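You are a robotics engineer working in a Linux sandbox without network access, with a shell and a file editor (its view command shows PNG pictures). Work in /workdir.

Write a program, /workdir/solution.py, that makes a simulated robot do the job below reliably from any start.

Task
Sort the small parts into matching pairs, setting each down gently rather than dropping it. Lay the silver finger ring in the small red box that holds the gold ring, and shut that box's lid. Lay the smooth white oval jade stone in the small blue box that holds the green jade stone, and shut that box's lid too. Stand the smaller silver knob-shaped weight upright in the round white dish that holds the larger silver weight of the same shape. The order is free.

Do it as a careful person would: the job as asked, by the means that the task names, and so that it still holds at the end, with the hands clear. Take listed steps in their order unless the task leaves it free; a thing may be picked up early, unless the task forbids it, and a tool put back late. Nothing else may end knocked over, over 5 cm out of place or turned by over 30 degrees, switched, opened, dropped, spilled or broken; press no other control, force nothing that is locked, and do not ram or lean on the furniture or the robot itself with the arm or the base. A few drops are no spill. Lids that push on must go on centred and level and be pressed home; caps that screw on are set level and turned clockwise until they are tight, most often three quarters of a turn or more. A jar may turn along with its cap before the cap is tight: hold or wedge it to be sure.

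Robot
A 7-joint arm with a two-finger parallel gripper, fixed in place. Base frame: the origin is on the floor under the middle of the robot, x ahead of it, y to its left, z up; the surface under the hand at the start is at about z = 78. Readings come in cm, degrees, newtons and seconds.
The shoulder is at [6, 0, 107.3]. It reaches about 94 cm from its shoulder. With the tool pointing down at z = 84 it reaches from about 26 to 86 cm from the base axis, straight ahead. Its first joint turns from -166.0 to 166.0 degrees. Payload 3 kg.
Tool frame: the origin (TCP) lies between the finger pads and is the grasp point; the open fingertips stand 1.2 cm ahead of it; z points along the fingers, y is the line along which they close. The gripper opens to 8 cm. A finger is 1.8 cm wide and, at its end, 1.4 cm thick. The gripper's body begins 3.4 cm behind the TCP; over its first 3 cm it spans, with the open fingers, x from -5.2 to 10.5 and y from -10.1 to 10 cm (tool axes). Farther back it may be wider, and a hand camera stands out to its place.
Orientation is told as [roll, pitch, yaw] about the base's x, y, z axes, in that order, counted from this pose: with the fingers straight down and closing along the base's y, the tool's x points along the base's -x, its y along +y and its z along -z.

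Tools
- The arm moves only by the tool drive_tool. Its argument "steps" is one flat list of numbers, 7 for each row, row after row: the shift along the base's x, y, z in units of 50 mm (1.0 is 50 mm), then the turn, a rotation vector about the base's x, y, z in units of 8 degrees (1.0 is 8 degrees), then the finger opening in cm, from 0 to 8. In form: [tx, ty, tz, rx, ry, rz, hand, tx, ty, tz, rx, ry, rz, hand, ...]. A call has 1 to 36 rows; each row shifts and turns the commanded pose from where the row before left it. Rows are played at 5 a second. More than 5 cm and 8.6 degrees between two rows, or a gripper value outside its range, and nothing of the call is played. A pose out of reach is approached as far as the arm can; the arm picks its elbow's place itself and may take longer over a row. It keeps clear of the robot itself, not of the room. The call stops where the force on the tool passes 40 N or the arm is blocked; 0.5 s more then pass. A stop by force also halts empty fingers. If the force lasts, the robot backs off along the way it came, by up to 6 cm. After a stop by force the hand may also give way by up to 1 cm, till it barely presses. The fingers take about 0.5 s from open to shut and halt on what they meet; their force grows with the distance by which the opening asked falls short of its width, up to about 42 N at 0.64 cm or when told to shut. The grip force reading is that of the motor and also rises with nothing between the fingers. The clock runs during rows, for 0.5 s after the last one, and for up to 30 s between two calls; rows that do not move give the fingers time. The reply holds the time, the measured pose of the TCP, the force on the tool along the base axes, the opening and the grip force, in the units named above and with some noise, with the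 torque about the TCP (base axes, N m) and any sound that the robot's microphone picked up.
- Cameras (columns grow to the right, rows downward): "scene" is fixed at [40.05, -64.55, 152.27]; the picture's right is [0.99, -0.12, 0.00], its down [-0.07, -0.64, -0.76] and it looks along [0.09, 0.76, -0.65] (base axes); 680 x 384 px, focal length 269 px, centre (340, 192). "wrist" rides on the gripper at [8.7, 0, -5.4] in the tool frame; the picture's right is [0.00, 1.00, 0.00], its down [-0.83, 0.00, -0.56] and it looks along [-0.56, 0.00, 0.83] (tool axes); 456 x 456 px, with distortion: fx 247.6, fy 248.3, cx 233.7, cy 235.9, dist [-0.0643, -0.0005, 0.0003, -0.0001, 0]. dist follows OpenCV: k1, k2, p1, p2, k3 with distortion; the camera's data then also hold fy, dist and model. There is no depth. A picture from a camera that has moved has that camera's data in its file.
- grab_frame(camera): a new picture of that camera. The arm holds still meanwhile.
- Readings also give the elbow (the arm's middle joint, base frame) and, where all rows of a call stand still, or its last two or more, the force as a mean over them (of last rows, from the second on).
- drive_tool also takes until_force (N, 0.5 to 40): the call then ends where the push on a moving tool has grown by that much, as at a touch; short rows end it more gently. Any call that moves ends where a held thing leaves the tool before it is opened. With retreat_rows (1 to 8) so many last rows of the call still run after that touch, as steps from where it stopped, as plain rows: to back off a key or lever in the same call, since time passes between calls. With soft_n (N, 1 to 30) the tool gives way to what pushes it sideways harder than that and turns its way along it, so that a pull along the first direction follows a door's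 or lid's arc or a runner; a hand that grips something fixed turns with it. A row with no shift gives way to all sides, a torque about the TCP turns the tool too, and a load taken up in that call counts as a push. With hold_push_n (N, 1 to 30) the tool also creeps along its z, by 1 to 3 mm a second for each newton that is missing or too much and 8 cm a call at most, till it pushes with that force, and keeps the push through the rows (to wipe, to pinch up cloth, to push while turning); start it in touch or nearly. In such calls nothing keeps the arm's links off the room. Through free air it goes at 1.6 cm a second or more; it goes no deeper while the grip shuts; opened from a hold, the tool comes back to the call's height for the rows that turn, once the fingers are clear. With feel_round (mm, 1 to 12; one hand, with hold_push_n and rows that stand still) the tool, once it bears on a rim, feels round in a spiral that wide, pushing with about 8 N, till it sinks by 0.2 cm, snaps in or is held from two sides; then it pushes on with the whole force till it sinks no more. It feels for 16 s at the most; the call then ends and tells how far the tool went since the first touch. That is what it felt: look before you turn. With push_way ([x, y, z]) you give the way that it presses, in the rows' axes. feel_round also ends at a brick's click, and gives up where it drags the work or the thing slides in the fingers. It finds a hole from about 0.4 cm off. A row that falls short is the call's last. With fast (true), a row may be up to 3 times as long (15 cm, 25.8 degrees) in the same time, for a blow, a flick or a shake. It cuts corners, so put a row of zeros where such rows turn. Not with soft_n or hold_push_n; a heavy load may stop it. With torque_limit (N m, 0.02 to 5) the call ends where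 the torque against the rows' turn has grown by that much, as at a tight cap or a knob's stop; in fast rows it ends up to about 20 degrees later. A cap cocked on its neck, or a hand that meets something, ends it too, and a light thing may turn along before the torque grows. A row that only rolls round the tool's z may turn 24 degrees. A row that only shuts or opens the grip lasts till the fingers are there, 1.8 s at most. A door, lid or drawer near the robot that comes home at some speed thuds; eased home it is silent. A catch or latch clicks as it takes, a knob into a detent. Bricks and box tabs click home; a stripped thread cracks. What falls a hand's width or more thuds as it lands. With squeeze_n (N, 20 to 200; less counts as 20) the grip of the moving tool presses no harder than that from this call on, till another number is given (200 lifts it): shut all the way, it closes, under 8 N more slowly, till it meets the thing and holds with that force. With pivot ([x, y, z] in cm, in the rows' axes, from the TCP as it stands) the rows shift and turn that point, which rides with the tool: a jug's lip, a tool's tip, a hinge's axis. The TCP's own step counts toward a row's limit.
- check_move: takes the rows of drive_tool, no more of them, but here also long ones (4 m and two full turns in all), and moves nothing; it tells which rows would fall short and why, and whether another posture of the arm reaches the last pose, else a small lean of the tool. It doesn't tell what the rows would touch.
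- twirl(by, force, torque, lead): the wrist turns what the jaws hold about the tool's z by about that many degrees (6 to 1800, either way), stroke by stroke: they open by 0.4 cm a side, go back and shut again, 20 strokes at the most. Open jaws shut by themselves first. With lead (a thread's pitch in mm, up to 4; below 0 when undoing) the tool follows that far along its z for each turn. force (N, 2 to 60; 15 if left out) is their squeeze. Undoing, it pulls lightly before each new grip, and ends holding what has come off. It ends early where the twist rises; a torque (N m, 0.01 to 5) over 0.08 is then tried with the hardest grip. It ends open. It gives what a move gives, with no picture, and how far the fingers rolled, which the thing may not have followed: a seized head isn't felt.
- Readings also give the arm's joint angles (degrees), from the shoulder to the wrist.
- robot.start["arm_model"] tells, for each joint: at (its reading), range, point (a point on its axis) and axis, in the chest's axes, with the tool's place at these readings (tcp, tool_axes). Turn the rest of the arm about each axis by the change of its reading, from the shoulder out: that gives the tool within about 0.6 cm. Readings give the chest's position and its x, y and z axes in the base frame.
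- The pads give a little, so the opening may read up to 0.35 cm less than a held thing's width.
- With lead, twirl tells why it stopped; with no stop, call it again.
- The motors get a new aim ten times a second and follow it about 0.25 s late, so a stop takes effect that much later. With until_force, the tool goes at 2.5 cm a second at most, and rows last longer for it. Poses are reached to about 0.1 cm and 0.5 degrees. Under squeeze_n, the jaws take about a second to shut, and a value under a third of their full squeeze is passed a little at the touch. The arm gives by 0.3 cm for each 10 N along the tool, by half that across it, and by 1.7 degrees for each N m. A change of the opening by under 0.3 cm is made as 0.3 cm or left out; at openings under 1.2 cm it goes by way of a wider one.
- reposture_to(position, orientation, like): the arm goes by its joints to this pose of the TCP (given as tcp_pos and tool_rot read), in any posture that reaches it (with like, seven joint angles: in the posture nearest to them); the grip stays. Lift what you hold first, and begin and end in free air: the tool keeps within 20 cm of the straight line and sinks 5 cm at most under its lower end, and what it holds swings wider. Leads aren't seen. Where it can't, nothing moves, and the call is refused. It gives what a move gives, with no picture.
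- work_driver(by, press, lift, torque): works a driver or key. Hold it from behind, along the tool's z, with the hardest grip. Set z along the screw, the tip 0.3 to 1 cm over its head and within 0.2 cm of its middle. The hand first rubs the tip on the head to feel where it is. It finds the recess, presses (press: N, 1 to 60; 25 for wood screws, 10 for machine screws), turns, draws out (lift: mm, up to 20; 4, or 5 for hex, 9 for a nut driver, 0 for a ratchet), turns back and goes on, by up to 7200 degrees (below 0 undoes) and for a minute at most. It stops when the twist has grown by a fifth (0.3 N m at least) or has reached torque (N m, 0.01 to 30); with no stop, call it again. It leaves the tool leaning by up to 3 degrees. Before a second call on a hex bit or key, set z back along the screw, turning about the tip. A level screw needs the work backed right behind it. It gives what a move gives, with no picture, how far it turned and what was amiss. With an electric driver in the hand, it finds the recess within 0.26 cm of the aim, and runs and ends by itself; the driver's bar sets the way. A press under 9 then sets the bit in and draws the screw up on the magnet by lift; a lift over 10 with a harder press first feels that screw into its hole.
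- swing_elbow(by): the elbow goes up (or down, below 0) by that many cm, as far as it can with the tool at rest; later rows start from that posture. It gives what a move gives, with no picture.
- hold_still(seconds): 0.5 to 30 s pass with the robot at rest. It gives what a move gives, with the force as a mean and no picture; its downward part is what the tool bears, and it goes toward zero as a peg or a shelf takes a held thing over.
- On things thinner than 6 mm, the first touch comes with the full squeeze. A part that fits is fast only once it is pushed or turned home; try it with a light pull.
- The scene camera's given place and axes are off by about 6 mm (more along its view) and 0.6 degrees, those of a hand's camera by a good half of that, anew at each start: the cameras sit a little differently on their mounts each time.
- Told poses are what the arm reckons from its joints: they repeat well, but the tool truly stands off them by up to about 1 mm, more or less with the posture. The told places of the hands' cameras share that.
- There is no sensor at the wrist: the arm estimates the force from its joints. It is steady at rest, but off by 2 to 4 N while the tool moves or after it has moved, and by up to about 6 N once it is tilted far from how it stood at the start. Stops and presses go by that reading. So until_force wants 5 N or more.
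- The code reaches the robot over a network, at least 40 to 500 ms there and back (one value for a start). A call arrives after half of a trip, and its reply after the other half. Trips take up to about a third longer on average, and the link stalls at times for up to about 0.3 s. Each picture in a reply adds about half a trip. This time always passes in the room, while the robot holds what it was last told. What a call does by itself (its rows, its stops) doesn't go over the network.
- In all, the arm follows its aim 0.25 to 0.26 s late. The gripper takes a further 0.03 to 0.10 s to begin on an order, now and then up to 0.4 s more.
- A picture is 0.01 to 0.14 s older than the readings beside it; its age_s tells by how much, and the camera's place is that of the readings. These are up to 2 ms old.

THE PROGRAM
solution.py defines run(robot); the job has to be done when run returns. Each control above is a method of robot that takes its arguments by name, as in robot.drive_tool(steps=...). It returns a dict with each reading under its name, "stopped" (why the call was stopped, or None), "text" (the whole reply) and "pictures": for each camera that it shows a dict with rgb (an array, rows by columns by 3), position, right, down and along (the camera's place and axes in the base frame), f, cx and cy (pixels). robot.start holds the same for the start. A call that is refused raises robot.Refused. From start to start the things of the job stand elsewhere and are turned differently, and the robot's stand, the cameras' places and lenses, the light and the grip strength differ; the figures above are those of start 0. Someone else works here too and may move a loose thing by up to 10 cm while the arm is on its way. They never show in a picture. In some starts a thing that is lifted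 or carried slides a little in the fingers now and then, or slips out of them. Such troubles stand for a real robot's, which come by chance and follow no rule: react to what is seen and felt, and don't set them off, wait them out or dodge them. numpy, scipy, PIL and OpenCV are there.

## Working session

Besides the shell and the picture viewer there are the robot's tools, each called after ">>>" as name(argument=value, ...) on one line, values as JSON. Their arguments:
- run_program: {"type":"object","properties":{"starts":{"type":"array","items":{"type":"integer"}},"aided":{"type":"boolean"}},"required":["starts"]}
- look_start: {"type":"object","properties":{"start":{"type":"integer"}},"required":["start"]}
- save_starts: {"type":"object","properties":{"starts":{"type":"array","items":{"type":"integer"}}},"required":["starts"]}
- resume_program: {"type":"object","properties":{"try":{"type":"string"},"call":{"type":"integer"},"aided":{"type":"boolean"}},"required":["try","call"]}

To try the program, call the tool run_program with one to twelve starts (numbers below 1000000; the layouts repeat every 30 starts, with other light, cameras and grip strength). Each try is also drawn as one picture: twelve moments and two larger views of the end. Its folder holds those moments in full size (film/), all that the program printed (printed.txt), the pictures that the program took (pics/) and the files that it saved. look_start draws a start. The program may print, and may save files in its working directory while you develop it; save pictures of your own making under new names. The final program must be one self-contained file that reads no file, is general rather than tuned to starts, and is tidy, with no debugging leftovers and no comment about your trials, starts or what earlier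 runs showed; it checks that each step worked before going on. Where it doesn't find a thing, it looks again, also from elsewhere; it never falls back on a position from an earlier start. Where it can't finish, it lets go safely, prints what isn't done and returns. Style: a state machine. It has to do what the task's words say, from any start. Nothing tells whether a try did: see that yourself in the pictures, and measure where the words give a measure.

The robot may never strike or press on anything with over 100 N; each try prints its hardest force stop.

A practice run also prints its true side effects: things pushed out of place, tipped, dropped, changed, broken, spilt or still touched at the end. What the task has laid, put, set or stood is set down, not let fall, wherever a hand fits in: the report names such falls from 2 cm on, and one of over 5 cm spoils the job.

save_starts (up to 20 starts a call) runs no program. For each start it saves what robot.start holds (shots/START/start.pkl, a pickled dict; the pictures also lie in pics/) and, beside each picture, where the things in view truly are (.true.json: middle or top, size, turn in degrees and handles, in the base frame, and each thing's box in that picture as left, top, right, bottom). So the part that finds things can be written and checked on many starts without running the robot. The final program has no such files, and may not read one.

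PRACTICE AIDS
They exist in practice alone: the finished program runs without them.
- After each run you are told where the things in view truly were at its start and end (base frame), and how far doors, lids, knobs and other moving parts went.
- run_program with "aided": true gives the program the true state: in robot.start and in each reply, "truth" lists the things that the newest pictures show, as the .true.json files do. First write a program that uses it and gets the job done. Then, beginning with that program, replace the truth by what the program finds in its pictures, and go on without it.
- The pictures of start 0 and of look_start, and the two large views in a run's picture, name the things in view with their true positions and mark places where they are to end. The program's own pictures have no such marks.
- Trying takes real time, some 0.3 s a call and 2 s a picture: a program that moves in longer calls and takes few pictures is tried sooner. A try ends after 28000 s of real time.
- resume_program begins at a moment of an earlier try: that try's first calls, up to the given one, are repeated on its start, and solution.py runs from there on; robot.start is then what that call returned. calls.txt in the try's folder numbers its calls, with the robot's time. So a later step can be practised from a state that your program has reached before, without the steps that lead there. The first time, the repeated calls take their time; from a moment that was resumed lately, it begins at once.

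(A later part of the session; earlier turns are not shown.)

View /workdir/runs/027_start61/film.png

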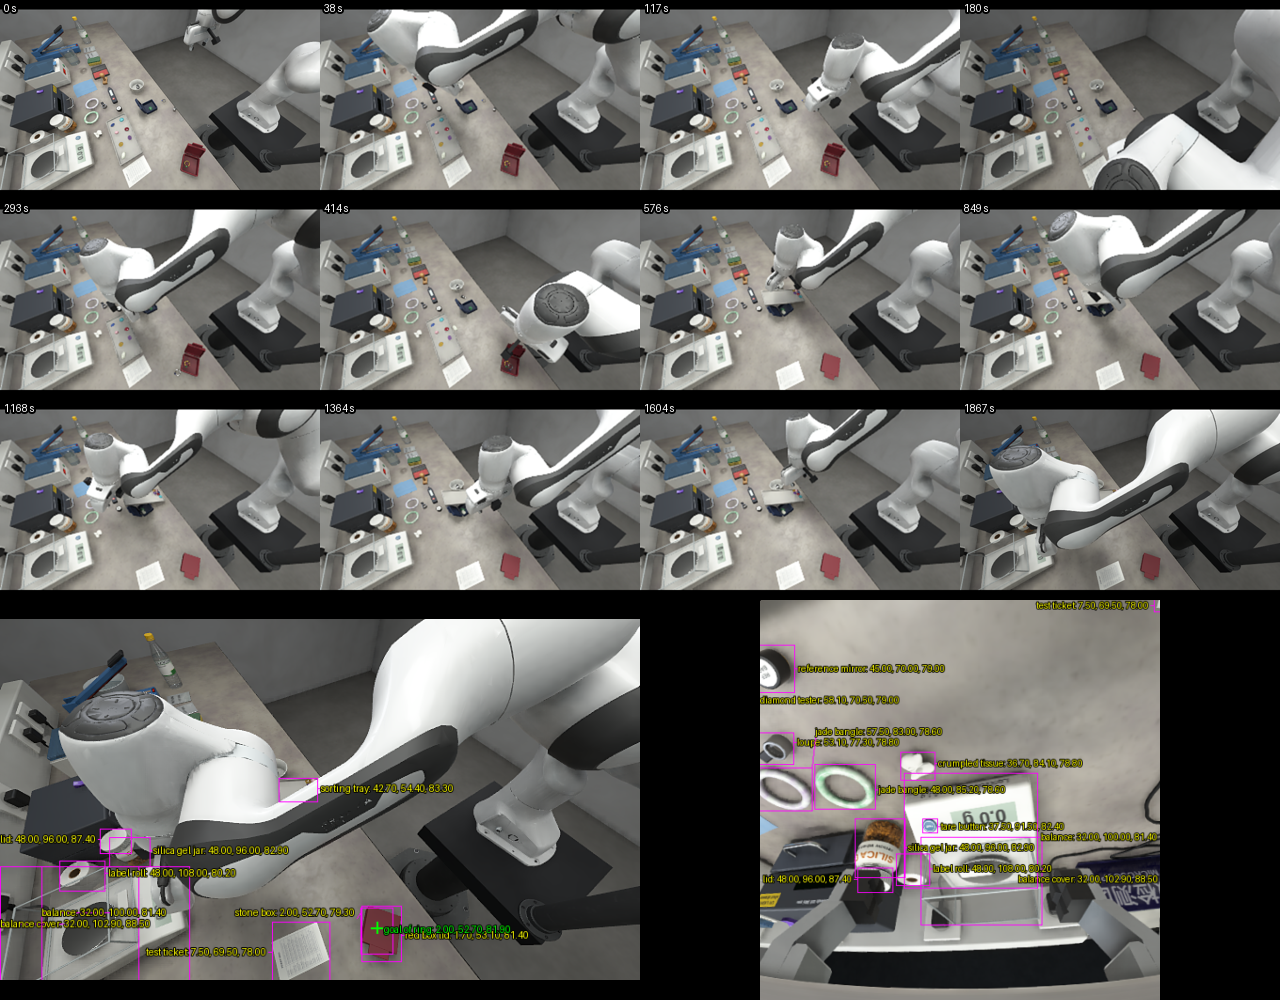

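```bash
cd /workdir && wc -l src/*.py && cat src/a_*.py src/b_*.py
```

```text
  120 src/a_base.py
  129 src/b_shapes.py
  275 src/c_vision.py
  141 src/d_arm.py
  208 src/e_scene.py
  210 src/f_plan.py
  396 src/g_job.py
 1479 total
"""Pairs the small parts: silver ring to the red box, white jade to the blue box, small weight to the dish.

The wrist camera surveys the bench, every thing is found by fitting its outline to the pictures, and each
grasp, set-down and route is chosen against a height map of what was seen. A state machine (Sorter) does
one pairing after the other and checks each step. Lengths are in cm and angles in degrees.

A thing's pose is (x, y, z of its foot, yaw). A tool pose is (x, y, z, yaw, lean): the hand camera rides
behind the heading `yaw`, and a positive lean swings the fingertips forward along that heading.
"""
import copy
import functools
import itertools
from dataclasses import dataclass, field, replace

import cv2
import numpy as np
from scipy.ndimage import label, maximum_filter, morphological_gradient
from scipy.optimize import least_squares
from scipy.spatial import cKDTree
from scipy.spatial.transform import Rotation

TABLE = 78.0
SHOULDER = np.array([6.0, 0.0, 107.3])
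UP = np.array([0.0, 0.0, 1.0])


class Setback(Exception):
    """A step did not work out; the state machine decides how to go on."""


# ---------------------------------------------------------------- geometry

def heading(angle):
    """Level unit vectors (x, y, 0) at the given angles."""
    angle = np.radians(angle)
    return np.stack([np.cos(angle), np.sin(angle), 0 * angle], -1)


def azimuth(point):
    offset = np.asarray(point)[..., :2] - SHOULDER[:2]
    return np.degrees(np.arctan2(offset[..., 1], offset[..., 0]))


def spacing(a, b):
    """Level distance between points."""
    return np.linalg.norm(np.asarray(a)[..., :2] - np.asarray(b)[..., :2], axis=-1)


def wrapped(angle, centre=0.0):
    return (angle - centre + 180) % 360 - 180 + centre


def skew(a, b):
    """The angle between the lines along which two poses point."""
    return wrapped(2 * (a[3] - b[3])) / 2


def turn(axis, angle):
    return Rotation.from_euler(axis, angle, degrees=True).as_matrix()


def tool_axes(yaw, lean):
    return turn("z", yaw) @ turn("y", -lean) @ np.diag([-1.0, 1.0, -1.0])


def placed(points, pose):
    """Points of a thing's own frame in the base frame."""
    return np.asarray(points) @ turn("z", pose[3]).T + pose[:3]


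def span(low, high, step):
    """Even steps of at most `step` from low to high, both included."""
    return np.linspace(low, high, int(np.ceil(abs(high - low) / step - 1e-9)) + 1)


def lattice(*axes):
    return np.stack(np.meshgrid(*axes, indexing="ij"), -1).reshape(-1, len(axes))


def disk(radius):
    size = 2 * round(radius) + 1
    return cv2.getStructuringElement(cv2.MORPH_ELLIPSE, (size, size))


def block(x, y, z, step=0.1):
    return lattice(span(*x, step), span(*y, step), span(*z, step))


def lathe(*profile, step=0.07):
    """Points on the surface of revolution through the (radius, height) pairs."""
    profile = np.array(profile, float)
    rows = [profile[:1]] + [np.linspace(a, b, 2 + int(np.linalg.norm(b - a) / step))
                            for a, b in zip(profile, profile[1:])]
    return np.vstack([r * heading(span(0, 360, min(15, 57 * step / max(r, step)))) + z * UP
                      for r, z in np.vstack(rows)])


def pebble(length, width, height, step=0.07):
    """Points on an ellipsoid that rests on z = 0."""
    arc = np.radians(span(0, 180, 22.5))
    return lathe(*zip(np.sin(arc) / 2, (1 - np.cos(arc)) / 2), step=step / length) * [length, width, height]


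def fingers(opening, step):
    """Points of the two fingers in the tool frame: a straight tip, then a shank that thickens."""
    tip = block((-0.9, 0.9), (0, 1.4), (-0.7, 1.2), step)
    shank = block((-1.0, 1.0), (0, 1), (-3.4, -0.7), step / 2.7)
    shank[:, 1] *= np.interp(shank[:, 2], (-3.4, -0.7), (2.7, 1.4))
    finger = np.vstack([tip, shank]) + [0, opening / 2, 0]
    return [finger, finger * [1, -1, 1]]


HAND_BODY = np.vstack([
    block((-2.8, 2.8), (-10.2, 10.2), (-4.6, -3.4), 0.4),
    block((-3.3, 3.3), (-10.2, 10.2), (-10.0, -4.6), 0.4),
    block((-5.35, 7.0), (-3.0, 3.0), (-10.0, -4.5), 0.4),
    block((6.8, 11.5), (-2.0, 2.0), (-9.0, -4.4), 0.4),
    block((-6.0, 6.0), (-6.0, 6.0), (-30.0, -10.0), 0.5)])


# ---------------------------------------------------------------- the things

def ramp(value, zero, one):
    return np.clip((value - zero) / (one - zero), 0, 1)


# Paints: how well (0 to 1) a pixel's log red, green and blue, relative to the bench, fit a material.
PAINTS = {
    "red": lambda r, g, b: ramp(r - np.maximum(g, b), 0.15, 0.3),
    "blue": lambda r, g, b: ramp(b - np.maximum(r, g), 0.05, 0.15) * ramp(r, -0.3, -0.6),
    "green": lambda r, g, b: ramp(g - np.maximum(r, b), 0.03, 0.12),
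    "gold": lambda r, g, b: ramp(g - b, 0.0, 0.2),
    "silver": lambda r, g, b: ramp(np.ptp([r, g, b], axis=0), 0.32, 0.17) * ramp(g, -1.7, -1.1),
    "polished": lambda r, g, b: PAINTS["silver"](r, g, b) * ramp(morphological_gradient(g, 9), 0.35, 0.7),
    "glint": lambda r, g, b: ramp(morphological_gradient(g, 9), 0.25, 0.6) * ramp(np.ptp([r, g, b], axis=0), 0.9, 0.4)
    * ramp(maximum_filter(g, 9), -0.6, -0.2),
    "litter": lambda r, g, b: np.maximum(ramp(np.ptp([r, g, b], axis=0), 0.12, 0.28), ramp(g, -0.8, -1.2)),
    "white": lambda r, g, b: ramp(np.abs(g - r - 0.03) + np.abs(g - b) / 3, 0.12, 0.07) * ramp(g, -0.6, -0.2),
    "sapphire": lambda r, g, b: ramp(b - np.maximum(r, g), 0.1, 0.28),
    "bench": lambda r, g, b: ramp(np.ptp([r, g, b], axis=0), 0.32, 0.17) * ramp(g, -1.2, -0.8),
    "pale": lambda r, g, b: ramp(np.ptp([r, g, b], axis=0), 0.32, 0.17) * ramp(g, -0.9, -0.25),
    "shade": lambda r, g, b: (r + g + b) / 3,
    "tint": lambda r, g, b: g - 0.7 * r - 0.3 * b,
    "black": lambda r, g, b: ramp(np.max([r, g, b], axis=0), -1.0, -1.4),
    "any": lambda r, g, b: ramp(g, -9.0, -8.0),
}

FLOOR = 0.4                                # thickness of the floors of boxes, dish and tray
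HINGE = np.array([0.0, 3.6, 2.7])          # in a box's frame; the lid opens toward +y
LID_TOP = 1.2                              # the shut lid's top above the hinge
LID_OPEN = 105
TRAY_HALF = np.array([12.0, 5.5])
COARSE = 99.0                              # a step that leaves only the corners of a solid


@dataclass(eq=False)
class Shape:
    """One way a thing can look."""
    surface: np.ndarray      # dense points, for collisions
    solids: list             # (points of a convex solid, its paint, how far out that shows), the uppermost first
    radius: float            # of the roughly round blot that it makes ...
    level: float             # ... at this height
    paint: str = None        # of that blot, if its colour alone gives it away
    ground: str = "bench"    # the paint all around it
    tint: float = 0          # by how much it is greener than that
    period: float = 0        # it looks the same after this turn; 0 if it is round
    least: float = 0.2       # the lowest outline score that counts as a find
    tilt: float = 0          # of a box's lid, or of a weight that has fallen over
    grips: list = ()         # (height at which the pads take it, height of the fingertips, what that costs)
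    grip_turns: list = ()    # (the tool's yaw against the thing's, what that costs)
    widths: tuple = ()       # the jaws' opening lies between these when they hold it
    smooth: bool = False     # it squirts out from under leaning pads unless it sits square and near their steep edge


def box_shape(paint, angle):
    def lid(step):
        parts = block((-2, 2), (-8.6, -7.1), (0.55, 0.95), step), block((-3.5, 3.5), (-7.1, -0.1), (0, 1.1), step)
        return [part @ turn("x", -angle).T + HINGE for part in parts]

    base = block((-3.5, 3.5), (-3.5, 3.5), (2.6, 2.6), 0.07)
    base[np.linalg.norm(np.maximum(np.abs(base[:, :2]) - 2.7, 0), axis=1) < 0.49, 2] = FLOOR
    mouth = block((-3.15, 3.15), (-3.15, 3.15), (2.55, 2.55), COARSE)
    solids = lid(COARSE) + [mouth, block((-3.44, 3.44), (-3.44, 3.44), (0.1, 2.55), COARSE)]
    return Shape(np.vstack([base, *lid(0.1)]), [(solid, paint, 0.8) for solid in solids],
                 radius=3.9, level=2.0, paint=paint, ground="any", period=360, least=0.22, tilt=angle)


def ring_shape(band_paint, gem_paint):
    gem = pebble(0.75, 0.75, 0.8) + [0, -1.22, 0]
    solids = [(lathe((0.88, 0.52)), None, 0.4), (lathe((1.11, 0.52)), band_paint, 0.9), (gem, gem_paint, 0.5)]
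    return Shape(np.vstack([lathe((0.9, 0.6), (1.1, 0.6), (1.1, 0)), gem]), solids,
                 radius=1.1, level=0.4, period=360, least=0.21, grips=[(0.4, 0, 0)], widths=(1.6, 2.8),
                 grip_turns=[(end + off, 0.03 * abs(off)) for end in (90, 270) for off in range(-24, 25, 8)])


def jade_shape(size, paint, tint):
    return Shape(pebble(*size), [(pebble(*size, step=0.4), paint, 0.7)], radius=(size[0] + size[1]) / 4,
                 level=size[2] / 2, ground="pale", tint=tint, period=180, least=0.43, grips=[(size[2] / 2, 0, 0)],
                 grip_turns=[(end + off, 0.002 * off ** 2) for end in (0, 180) for off in range(-45, 46, 5)],
                 widths=(1.3, 3.3), smooth=True)


def tray_shape():
    points = block(*((-half, half) for half in TRAY_HALF), (1.2, 1.2))
    return Shape(points[(np.abs(points[:, :2]) > TRAY_HALF - 0.35).any(1)], [], radius=2.0, level=1.1, period=180, least=0.48)


def weight_shape(scale):
    top, knob, body = [(0.58, 3.22)], [(0.73, 3.12), (0.73, 2.9)], [(0.89, 2.2), (0.89, 0)]
    solids = [(lathe(*part, step=COARSE) * scale, "silver" if part is body else "polished", 0.8)
              for part in (top, knob, body[:1], body)]
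    return Shape(lathe((0, 3.2), *top, *knob, *body) * scale, solids, radius=0.8 * scale, level=2.6 * scale,
                 grips=[(1.9, 1.15, 0), (3.0, 2.3, 4), (3.0, 2.55, 6)],
                 widths=(1.0, 2.2), grip_turns=[(angle, 0) for angle in range(0, 360, 10)])


def fallen_weight_shape():
    """The small weight on its side, with its knob toward +x; mirrored light runs along it in streaks."""
    def laid(*profile, step=COARSE):
        return lathe(*profile, step=step) @ turn("y", 90).T + [-1.5, 0, 0.89]

    knob, body = [(0.45, 3.18), (0.7, 3.0), (0.7, 2.85), (0.45, 2.7)], [(0.87, 2.1), (0.87, 0)]
    solids = [(laid((radius, 0.2), (radius, 1.9)), "glint", 1) for radius in (0.2, 0.5)]
    solids += [(laid(*part), "glint", 0.6) for part in (body, knob)]
    return Shape(laid(*knob, *body, step=0.07), solids, radius=1.1, level=0.89, paint="glint", period=360, least=0.12,
                 tilt=90, grips=[(0.89, 0, 0)], widths=(1.0, 3.6), grip_turns=[(0, 0), (180, 0), (90, 3), (270, 3)])


def dish_shape():
    inner, outer, foot = (4.3, 4.1), (4.6, 4.1), (3.9, 0)
    solids = [(lathe(*part, step=COARSE), "silver", 0.6) for part in ([inner], [outer], [outer, foot])]
    return Shape(lathe((0, FLOOR), (3.55, FLOOR), inner, outer), solids, radius=4.5, level=4.1, least=0.32, ground="any")


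@dataclass(eq=False)
class Thing:
    name: str
    shapes: list                # the ways it can look, the expected one first
    pose: np.ndarray = None     # None while it is not found
    shape: Shape = None

    def looks(self):
        """Until it has been found, a thing is taken to be as expected."""
        return self.shapes if self.shape else self.shapes[:1]

    def points(self):
        return placed(self.shape.surface, self.pose)
```

```bash
cd /workdir && cat src/c_*.py src/d_*.py
```

```text
# ---------------------------------------------------------------- vision

CAMERA_SEAT = np.array([8.66, 0.0, -5.41])
CAMERA_AXES = np.array([[0, 1, 0], [-0.827, 0, -0.562], [-0.562, 0, 0.827]]).T
OPEN_PADS = np.array([[0.12, -4.45, 0.16], [0.12, 4.45, 0.16]])   # middles of the pads with the jaws wide open
TINT_BANDS = np.array([0.05, 0.12, 0.2, 0.3])                     # either side of an outline, in radii


class View:
    """A wrist picture. `mount` is the shared correction (shift, rotation vector) of the camera's seat."""

    def __init__(self, picture, opening, mount, load=None):
        self.rgb, self.mount = picture["rgb"], mount
        self.told_origin = np.array(picture["position"], float)
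        axes = np.array([picture["right"], picture["down"], picture["along"]], float).T
        self.told_axes = Rotation.from_matrix(axes).as_matrix()
        self.focal = np.array([picture["f"], picture.get("fy", picture["f"])])
        self.centre = np.array([picture["cx"], picture["cy"]])
        self.distortion = np.array(picture.get("dist", [0.0] * 5), float)
        self.apply_mount()
        self.clear = self._beside_hand(opening, load)
        self.smooth = cv2.GaussianBlur(self.rgb.astype(np.float32), (0, 0), 0.9)
        self.smooth /= np.percentile(self.smooth[self.clear], 70, axis=0)
        self.layers = {}

    def apply_mount(self):
        self.origin = self.told_origin + self.told_axes @ self.mount[:3]
        self.axes = self.told_axes @ Rotation.from_rotvec(self.mount[3:]).as_matrix()

    def _beside_hand(self, opening, load):
        """Mask of the pixels that the hand does not cover."""
        covered = np.zeros(self.rgb.shape[:2], np.uint8)
        tip = block((-1.2, 1.2), (-0.3, 1.9), (-0.9, 1.7), COARSE)
        root = block((-1.4, 1.6), (-0.3, 3.2), (-3.4, -3.4), COARSE)
        finger = np.vstack([tip, root]) + [0, opening / 2, 0]
        for solid in [finger, finger * [1, -1, 1]] + ([] if load is None else [1.2 * load]):
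            corners = self.project_hand(solid, self.mount).astype(np.int32)
            cv2.fillConvexPoly(covered, cv2.convexHull(corners), 1)
        covered[int(0.91 * len(covered)):] = 1
        return covered == 0

    def _pixels(self, local):
        flat = local[..., :2] / np.maximum(local[..., 2:], 1e-3)
        r2 = np.minimum((flat ** 2).sum(-1, keepdims=True), 3.5)
        k1, k2 = self.distortion[:2]
        return (flat * (1 + r2 * (k1 + r2 * k2)) * self.focal + self.centre)

    def project(self, points):
        return self._pixels((points - self.origin) @ self.axes).astype(np.float32)

    def project_hand(self, points, mount):
        """Pixels of points given in the tool frame."""
        return self._pixels(((points - CAMERA_SEAT) @ CAMERA_AXES - mount[:3])
                            @ Rotation.from_rotvec(mount[3:]).as_matrix())

    def sights(self, pixels):
        """Unit rays through the pixels, in the camera's axes."""
        matrix = np.array([[self.focal[0], 0, self.centre[0]], [0, self.focal[1], self.centre[1]], [0, 0, 1]])
        flat = cv2.undistortPointsIter(np.asarray(pixels, float).reshape(-1, 1, 2), matrix, self.distortion,
                                       None, None, (cv2.TERM_CRITERIA_COUNT, 20, 0)).reshape(-1, 2)
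        rays = np.column_stack([flat, np.ones(len(flat))])
        return rays / np.linalg.norm(rays, axis=1, keepdims=True)

    def paint(self, name):
        if name not in self.layers:
            tones = np.log(self.smooth + 0.05).transpose(2, 0, 1)
            self.layers[name] = np.where(self.clear, PAINTS[name](*tones), np.nan).astype(np.float32)
        return self.layers[name]

    def edges(self, blur):
        """Per pixel (cos, sin) of twice the gradient's angle, of length near 1 on the crest of an edge."""
        blur = round(blur)
        if blur not in self.layers:
            gx, gy = (cv2.Sobel(self.smooth, cv2.CV_32F, dx, 1 - dx) / 8 for dx in (1, 0))
            xx, yy, xy = (gx * gx).mean(2), (gy * gy).mean(2), (gx * gy).mean(2)
            slope = np.sqrt(xx + yy) + 1e-6
            crest = cv2.dilate(slope, np.ones((3, 3))) * cv2.dilate(slope, np.ones((13, 13)))
            faint = 0.02 * (self.smooth.mean(2) + 0.15)
            layer = np.dstack([xx - yy, 2 * xy]) / (slope * np.sqrt(crest + faint ** 2))[..., None]
            if blur:
                layer = cv2.GaussianBlur(layer, (0, 0), blur) * np.float32(np.hypot(1, blur / 2))
            layer[~self.clear] = np.nan
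            self.layers[blur] = layer
        return self.layers[blur]

    def without(self, things):
        """A copy of the picture with these things masked out."""
        covered, other = np.zeros(self.clear.shape, np.uint8), copy.copy(self)
        for thing in things:
            if thing.pose is not None and self.axes[:, 2] @ (thing.pose[:3] - self.origin) > 8:
                cv2.fillConvexPoly(covered, cv2.convexHull(self.project(thing.points()).astype(np.int32)), 1)
        other.clear, other.layers = self.clear & (cv2.dilate(covered, disk(2)) == 0), {}
        return other

    def shows(self, point, radius=0.0):
        """Whether the level disc round the point is in the picture and clear of the hand."""
        marks = point + radius * np.vstack([np.zeros(3), heading(np.arange(0, 360, 45))])
        return bool(np.isfinite(sample(self.paint("any"), self.project(marks[None]))).all())


def sample(layer, pixels):
    """The layer's values at a table of pixels; NaN outside the picture."""
    return cv2.remap(layer, pixels.astype(np.float32), None, cv2.INTER_LINEAR, borderValue=(np.nan,) * 3)


def pad_pixels(views):
    """Middles of the two black finger pads, which stay sharp in the mean of many pictures."""
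    grey, middles = np.mean([view.smooth.mean(2) for view in views], axis=0), []
    for u, v in views[0].project_hand(OPEN_PADS, np.zeros(6)).astype(int):
        patch = grey[v - 50:v + 50, u - 50:u + 50]
        dark = patch < 0.55 * np.percentile(patch, 10) + 0.45 * np.percentile(patch, 65)
        dark = cv2.morphologyEx(dark.astype(np.uint8), cv2.MORPH_OPEN, np.ones((5, 5)))
        _, labels, _, centroids = cv2.connectedComponentsWithStats(dark)
        middles.append(centroids[np.bincount(labels[40:60, 40:60].ravel(), minlength=2)[1:].argmax() + 1] + [u - 50, v - 50])
    return np.array(middles)


def feature_pairs(views):
    """For features seen in two pictures: the pictures' indices (n, 2) and the rays to them (n, 2, 3)."""
    sift, features, pairs, rays = cv2.SIFT_create(contrastThreshold=0.015), {}, [], []
    for index, view in enumerate(views):
        grey = np.clip(170 * view.smooth.mean(2), 0, 255).astype(np.uint8)
        keys, codes = sift.detectAndCompute(grey, cv2.erode(view.clear.astype(np.uint8), np.ones((15, 15))))
        if len(keys) > 2:
            features[index] = view.sights([np.subtract(key.pt, 0.25) for key in keys]), codes
    for i, j in itertools.combinations(features, 2):
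        if 3 < np.linalg.norm(views[i].origin - views[j].origin) < 45:
            for best, second in cv2.BFMatcher().knnMatch(features[i][1], features[j][1], k=2):
                if best.distance < 0.75 * second.distance:
                    pairs.append((i, j))
                    rays.append((features[i][0][best.queryIdx], features[j][0][best.trainIdx]))
    return np.reshape(pairs, (-1, 2)).astype(int), np.reshape(rays, (-1, 2, 3))


def calibrate(views, mount):
    """Corrects `mount` so that the pads show where they are and the rays to each feature meet."""
    pads, (pairs, rays) = pad_pixels(views), feature_pairs(views)
    axes = np.array([view.told_axes for view in views])[pairs]
    origins = np.array([view.told_origin for view in views])[pairs]
    doubt = np.array([0.3, 0.3, 0.4, 0.006, 0.006, 0.006])

    def residuals(guess, scale):
        world = np.einsum("nkij,nkj->nki", axes, rays @ Rotation.from_rotvec(guess[3:]).as_matrix().T)
        ends = origins + axes @ guess[:3]
        normals = np.cross((ends[:, 1] - ends[:, 0])[:, None], world)
        miss = views[0].focal[0] * (normals[:, 0] * world[:, 1]).sum(1) / np.linalg.norm(normals, axis=(1, 2))
        return np.concatenate([0.3 * miss / np.hypot(1, miss / scale), guess / doubt,
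                               4 * (views[0].project_hand(OPEN_PADS, guess) - pads).ravel()])

    for scale in (3.0, 1.0):
        mount[:] = least_squares(residuals, mount, x_scale=doubt, args=(scale,)).x
    for view in views:
        view.apply_mount()


def alignment(view, pixels, along, blur):
    """From -1 to 1: whether edges at the pixels run in the directions `along`."""
    twice = 2 * np.arctan2(along[..., 1], along[..., 0])
    found = sample(view.edges(blur), pixels)
    return -found[..., 0] * np.cos(twice) - found[..., 1] * np.sin(twice)


def rim_marks(pixels):
    """The pixels' convex hull, evenly spread points on it and its direction at these."""
    hull = cv2.convexHull(pixels)[:, 0]
    loop = np.vstack([hull, hull[:1]])
    length = np.concatenate([[0], np.cumsum(np.linalg.norm(np.diff(loop, axis=0), axis=1))])
    marks = (np.arange(32)[:, None] + [0.3, 0.7]) / 32 * length[-1]
    ends = np.stack([np.interp(marks, length, loop[:, 0]), np.interp(marks, length, loop[:, 1])], -1)
    return hull, ends.mean(1), ends[:, 1] - ends[:, 0]


def outline_scores(shape, view, pose, shifts, blur):
    """How well the picture shows the shape's outline and paints at `pose` moved by each of `shifts`."""
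    middle = pose[:3] + shape.level * UP
    offsets = (view.project(middle + shifts) - view.project(middle))[:, None]
    blur *= view.focal[0] / np.linalg.norm(middle - view.origin)

    def around(paint, points, centre, *scales):
        return sample(view.paint(paint), np.vstack([centre + scale * (points - centre) for scale in scales]) + offsets)

    hulls, edges, paints = [], [], []
    for solid, paint, scale in shape.solids:
        hull, points, along = rim_marks(view.project(placed(solid, pose)))
        free = [all(cv2.pointPolygonTest(other, tuple(point), True) < -0.5 for other in hulls) for point in points]
        hulls.append(hull)
        if any(free):
            edges.append(alignment(view, points[free] + offsets, along[free], blur))
            inside = around(paint or shape.ground, points[free], points.mean(0), scale)
            paints.append(np.nan_to_num(inside, nan=0.85).mean(1))
    edges = np.hstack(edges)
    outline = np.nansum(edges, axis=1) / np.where(np.isfinite(edges), 1.0, 0.3).sum(1)
    points = rim_marks(np.vstack(hulls))[1]
    if shape.tint:
        inner, outer = (around("tint", points, points.mean(0), *(1 + side * TINT_BANDS)) for side in (-1, 1))
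        greener = np.nan_to_num(inner - outer).reshape(len(shifts), len(TINT_BANDS), -1).mean(1)
        outline = np.tanh(greener / shape.tint).mean(1) * (0.45 + 0.9 * outline)
    ground = np.nan_to_num(around(shape.ground, points, points.mean(0), 1.35), nan=0.7).mean(1)
    return outline * (0.15 + 0.85 * np.min(paints, axis=0)) * (0.1 + 0.9 * ground ** 2)


def fit(shape, views, pose, slack, yaw_slack=180):
    """The best (score, pose) of the shape within about `slack` of `pose`; of several pictures, two must bear it out."""
    step = min(max(0.12 * shape.radius, slack / 12), 0.5)
    yaw_step = 15 if shape.period else 0
    half = min(yaw_slack, shape.period / 2)
    sideways, turns, score = span(-slack, slack, step), span(-half, half, 15), 0.0
    for _ in range(5):
        shifts = lattice(sideways, sideways, [0])
        scores = np.array([[outline_scores(shape, view, pose + [0, 0, 0, angle], shifts, 0.6 * step)
                            for angle in turns] for view in views])
        i, j = np.unravel_index(np.argmax(scores.mean(0)), scores.shape[1:])
        pose, score = pose + [*shifts[j], turns[i]], np.sort(scores[:, i, j])[-2:][0]
        step, yaw_step = step / 2, yaw_step / 2
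        sideways, turns = step * np.arange(-3, 4), np.unique(yaw_step * np.arange(-1, 2))
    return score, pose


def tray_fit(shape, view, point, yaw, cell=0.07):
    """The best (score, pose) of a tray that has this yaw and reaches to near the point; its rim is a thin bright line."""
    x, y = (np.arange(-half, half, cell) for half in 2 * TRAY_HALF + 3)
    grid = placed(lattice(x, y, [shape.level]), [*point[:2], TABLE, yaw]).reshape(len(x), -1, 3)
    shade, crest = sample(view.paint("shade"), view.project(grid)), np.round((TRAY_HALF - 0.18) / cell).astype(int)
    totals = 0
    for across, along in ((0, np.array([1, 0])), (1, np.array([0, 1]))):
        line = cv2.GaussianBlur(shade, tuple(1 + 8 * along), 3)
        before, after = (line - np.roll(line, side, across) for side in (-4, 4))
        ridge = np.tanh(6 * np.minimum(before, after) + 1.5 * (before + after))
        sums = cv2.blur(np.dstack([np.nan_to_num(ridge), np.where(np.isnan(ridge), 0.5, 1)]),
                        tuple(1 + 2 * crest[1 - across] * along)) * crest[1 - across]
        totals = totals + np.roll(sums, crest[across], across) + np.roll(sums, -crest[across], across)
    within = (np.abs(x[:, None]) < TRAY_HALF[0] + 3) & (np.abs(y) < TRAY_HALF[1] + 3)
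    scores = within * totals[..., 0] / totals[..., 1]
    best = np.unravel_index(scores.argmax(), scores.shape)
    return scores[best], np.array([*grid[best][:2], TABLE, yaw])


def blots(shape, view, foot, allowed, most):
    """Up to `most` places where the picture shows a round outline, or a patch of paint, of the shape's size."""
    cell = min(shape.radius / 4, 0.4)
    ticks = np.arange(-28, 28, cell)
    below = view.origin + 10 * view.axes[:, 2] * [1, 1, 0]
    grid = lattice(below[0] + ticks, below[1] + ticks, [foot + shape.level]).reshape(len(ticks), -1, 3)
    ways = heading(np.arange(0, 360, 18))
    if shape.paint:
        patch = np.nan_to_num(sample(view.paint(shape.paint), view.project(grid)))
        strength = cv2.GaussianBlur(patch, (0, 0), 0.6 * shape.radius / cell)
    else:
        middles, strength = view.project(grid), 0.0
        per_cm = [view.project(grid + axis) - middles for axis in np.eye(3)[:2]]
        for x, y, _ in ways:
            rim = view.project(grid + shape.radius * np.array([x, y, 0]))
            strength += np.nan_to_num(alignment(view, rim, x * per_cm[1] - y * per_cm[0], 2)) / len(ways)
    peaks = (strength == maximum_filter(strength, int(2 * shape.radius / cell))) & (strength > 0.15)
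    spots = grid[peaks][np.argsort(-strength[peaks])] - shape.level * UP
    return list(spots[allowed(spots)][:most])


def nearest_views(shape, views, spot):
    """The three nearest of the pictures that would show the shape at the spot."""
    showing = [view for view in views if view.shows(spot[:3] + shape.level * UP, min(shape.radius, 1.5))]
    return sorted(showing, key=lambda view: spacing(view.origin, spot))[:3]


def search(shape, views, foot, allowed, most=14):
    """All fits of the shape at the blots that two of the pictures show, as (score, pose)."""
    tried, finds = [], []
    for spot in (spot for view in views for spot in blots(shape, view, foot, allowed, most)):
        showing = nearest_views(shape, views, spot)
        if len(showing) > 1 and all(spacing(spot, other) > 0.6 * shape.radius for other in tried):
            tried.append(spot)
            finds.append(fit(shape, showing, np.append(spot, 0), shape.radius if shape.paint else 0.8 * shape.radius))
    return finds


# ---------------------------------------------------------------- the arm

SQUEEZE = 20
UPPER_ARM, FOREARM, FOREARM_KINK, WRIST_OFFSET, FLANGE = 32.66, 39.28, np.radians(12.1), 8.8, 20.7


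def posture(poses):
    """At the tool poses, with the elbow up: the wrist's distance from the shoulder, and its twist off mid-range."""
    poses = np.atleast_2d(poses)
    lean, ahead = np.radians(poses[:, 4:]), heading(poses[:, 3])
    along, front = ahead * np.sin(lean) - UP * np.cos(lean), ahead * np.cos(lean) + UP * np.sin(lean)
    side = np.cross(front, along)
    wrist = flange = poses[:, :3] - FLANGE * along - SHOULDER
    for _ in range(3):
        reach = np.linalg.norm(wrist, axis=1, keepdims=True)
        bend = np.arccos(np.clip((reach ** 2 + FOREARM ** 2 - UPPER_ARM ** 2) / (2 * FOREARM * reach), -1, 1))
        slope = bend + FOREARM_KINK - np.arcsin(wrist[:, 2:] / reach)
        forearm = heading(azimuth(wrist + SHOULDER)) * np.cos(slope) - UP * np.sin(slope)
        twist = np.arctan2(-(forearm * side).sum(1), (forearm * front).sum(1))[:, None]
        wrist = flange - WRIST_OFFSET * (front * np.cos(twist) - side * np.sin(twist))
    return np.linalg.norm(wrist, axis=1), wrapped(np.degrees(twist[:, 0]), poses[:, 3] - azimuth(poses)) - 45


def strain(poses):
    """Cost of the arm's posture at the tool poses; infinite where it cannot take them."""
    reach, twist = np.abs(posture(poses))
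    swing = 20 * ramp(reach, 68, 62)           # a bent arm gains twist by swinging its elbow
    possible = (reach < 71.5) & (twist < 162 + swing) & (spacing(poses, SHOULDER) > 25)
    return np.where(possible, 1.5 * np.maximum(reach - 70.4, 0) + 0.08 * np.maximum(twist - 150, 0), np.inf)


def tool_pose(position, yaw, lean=0.0):
    """A tool pose with the yaw counted the way the wrist can turn to it."""
    twist = posture([*position[:3], yaw, lean])[1][0]
    return np.array([*position[:3], yaw + wrapped(twist) - twist, lean])


def raised(pose, height):
    return np.array([*pose[:2], height, *pose[3:]])


def between(a, b, shift, angle):
    """The poses after a on the way to b, at most `shift` and `angle` apart."""
    count = max(1, np.linalg.norm((b - a)[:3]) / shift, np.linalg.norm((b - a)[3:]) / angle)
    return np.linspace(a, b, int(np.ceil(count)) + 1)[1:]


class Arm:
    def __init__(self, robot):
        self.robot, self.reading = robot, robot.start
        self.mount = np.zeros(6)
        self.opening = 8.0          # as last commanded
        self.load = None            # points of the held part in the tool frame
        self.clicks = 0
        self._adopt_reading()

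    def _adopt_reading(self):
        """Takes the measured pose as the one that the next rows start from."""
        position = self.reading["tcp_pos"]
        self.axes = turn("xyz", self.reading["tool_rot"]) @ tool_axes(0, 0)
        yaw = np.degrees(np.arctan2(-self.axes[0, 1], self.axes[1, 1]))
        yaw = wrapped(yaw, azimuth(position) - self.reading["joint angles"][6])
        self.pose = np.array([*position, yaw, np.degrees(np.arcsin(self.axes[:, 2] @ heading(yaw)))])

    @property
    def width(self):
        return self.reading["gripper_width"]

    def _call(self, control, **arguments):
        try:
            self.reading = control(**arguments)
        except self.robot.Refused as refusal:
            raise Setback(f"the robot refused: {refusal}") from refusal
        self.clicks += "click" in self.reading["text"]

    def _play(self, poses, **options):
        """Drives through the poses; False if the robot stopped before the last."""
        for first in range(0, len(poses), 36):
            rows, position, axes = [], self.pose[:3], self.axes
            for pose in poses[first:first + 36]:
                spin = Rotation.from_matrix(tool_axes(*pose[3:]) @ axes.T).as_rotvec(degrees=True)
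                rows += [*(pose[:3] - position) / 5, *spin / 8, self.opening]
                position, axes = pose[:3], tool_axes(*pose[3:])
            self._call(self.robot.drive_tool, steps=[float(value) for value in rows], squeeze_n=SQUEEZE, **options)
            self._adopt_reading()
            if self.reading["stopped"] or np.linalg.norm(position - self.pose[:3]) > 0.6:
                return False
            self.pose += 0.6 * (pose - self.pose)       # each move ends a little off at random
            self.axes = tool_axes(*self.pose[3:])
        return True

    def _through(self, goals, pace, angle=7.0):
        ends = [self.pose, *goals]
        return np.vstack([between(a, b, pace, angle) for a, b in zip(ends, ends[1:])])

    def move(self, *goals, pace=3.0):
        """Moves through the goals, `pace` cm a row."""
        if not self._play(self._through(goals, pace)):
            raise Setback(self.reading["stopped"] or "the arm fell short of its goal")

    def feel(self, *goals, force=6, pace=0.3):
        """Moves through the goals until the tool meets something; True if it did."""
        return not self._play(self._through(goals, pace), until_force=force)

    def rise(self, height):
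        """Goes straight up, after a touch too."""
        if self.pose[2] < height - 2:
            self._play(self._through([raised(self.pose, self.pose[2] + 2)], 0.7))
            if np.linalg.norm(self.pose[:3] - self.reading["tcp_pos"]) > 0.2:
                self._adopt_reading()
        if self.pose[2] < height:
            self.move(raised(self.pose, height), pace=2.0)

    def grip(self, opening):
        if opening != self.opening:
            self.opening = float(np.clip(opening, 0, 8))
            self._play([self.pose] * 2)

    def reposture(self, goal):
        """Goes to a nearby goal in free air: by the joints, which keeps the elbow up, or else straight."""
        like = np.array(self.reading["joint angles"])
        like[::2] = azimuth(goal), 0, 0, azimuth(goal) - goal[3]
        try:
            self._call(self.robot.reposture_to, position=goal[:3].tolist(), like=like.tolist(),
                       orientation=[0.0, -float(goal[4]), float(wrapped(goal[3]))])
            self._adopt_reading()
        except Setback:
            self.move(goal)

    def cruise(self, *goals):
        """Makes a long move in legs, undoing the sideways drift of the elbow, which would shorten the reach."""
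        for goal in self._through(goals, 22, 90):
            self.move(goal, pace=3.0 if self.load is None else 2.0)
            if abs(self.reading["joint angles"][2]) > 22 and abs(posture(goal)[1][0]) < 145:
                self._call(self.robot.swing_elbow, by=15)

    def look(self):
        picture = self.robot.grab_frame(camera="wrist")["pictures"]["wrist"]
        return View(picture, self.width, self.mount, self.load)
```

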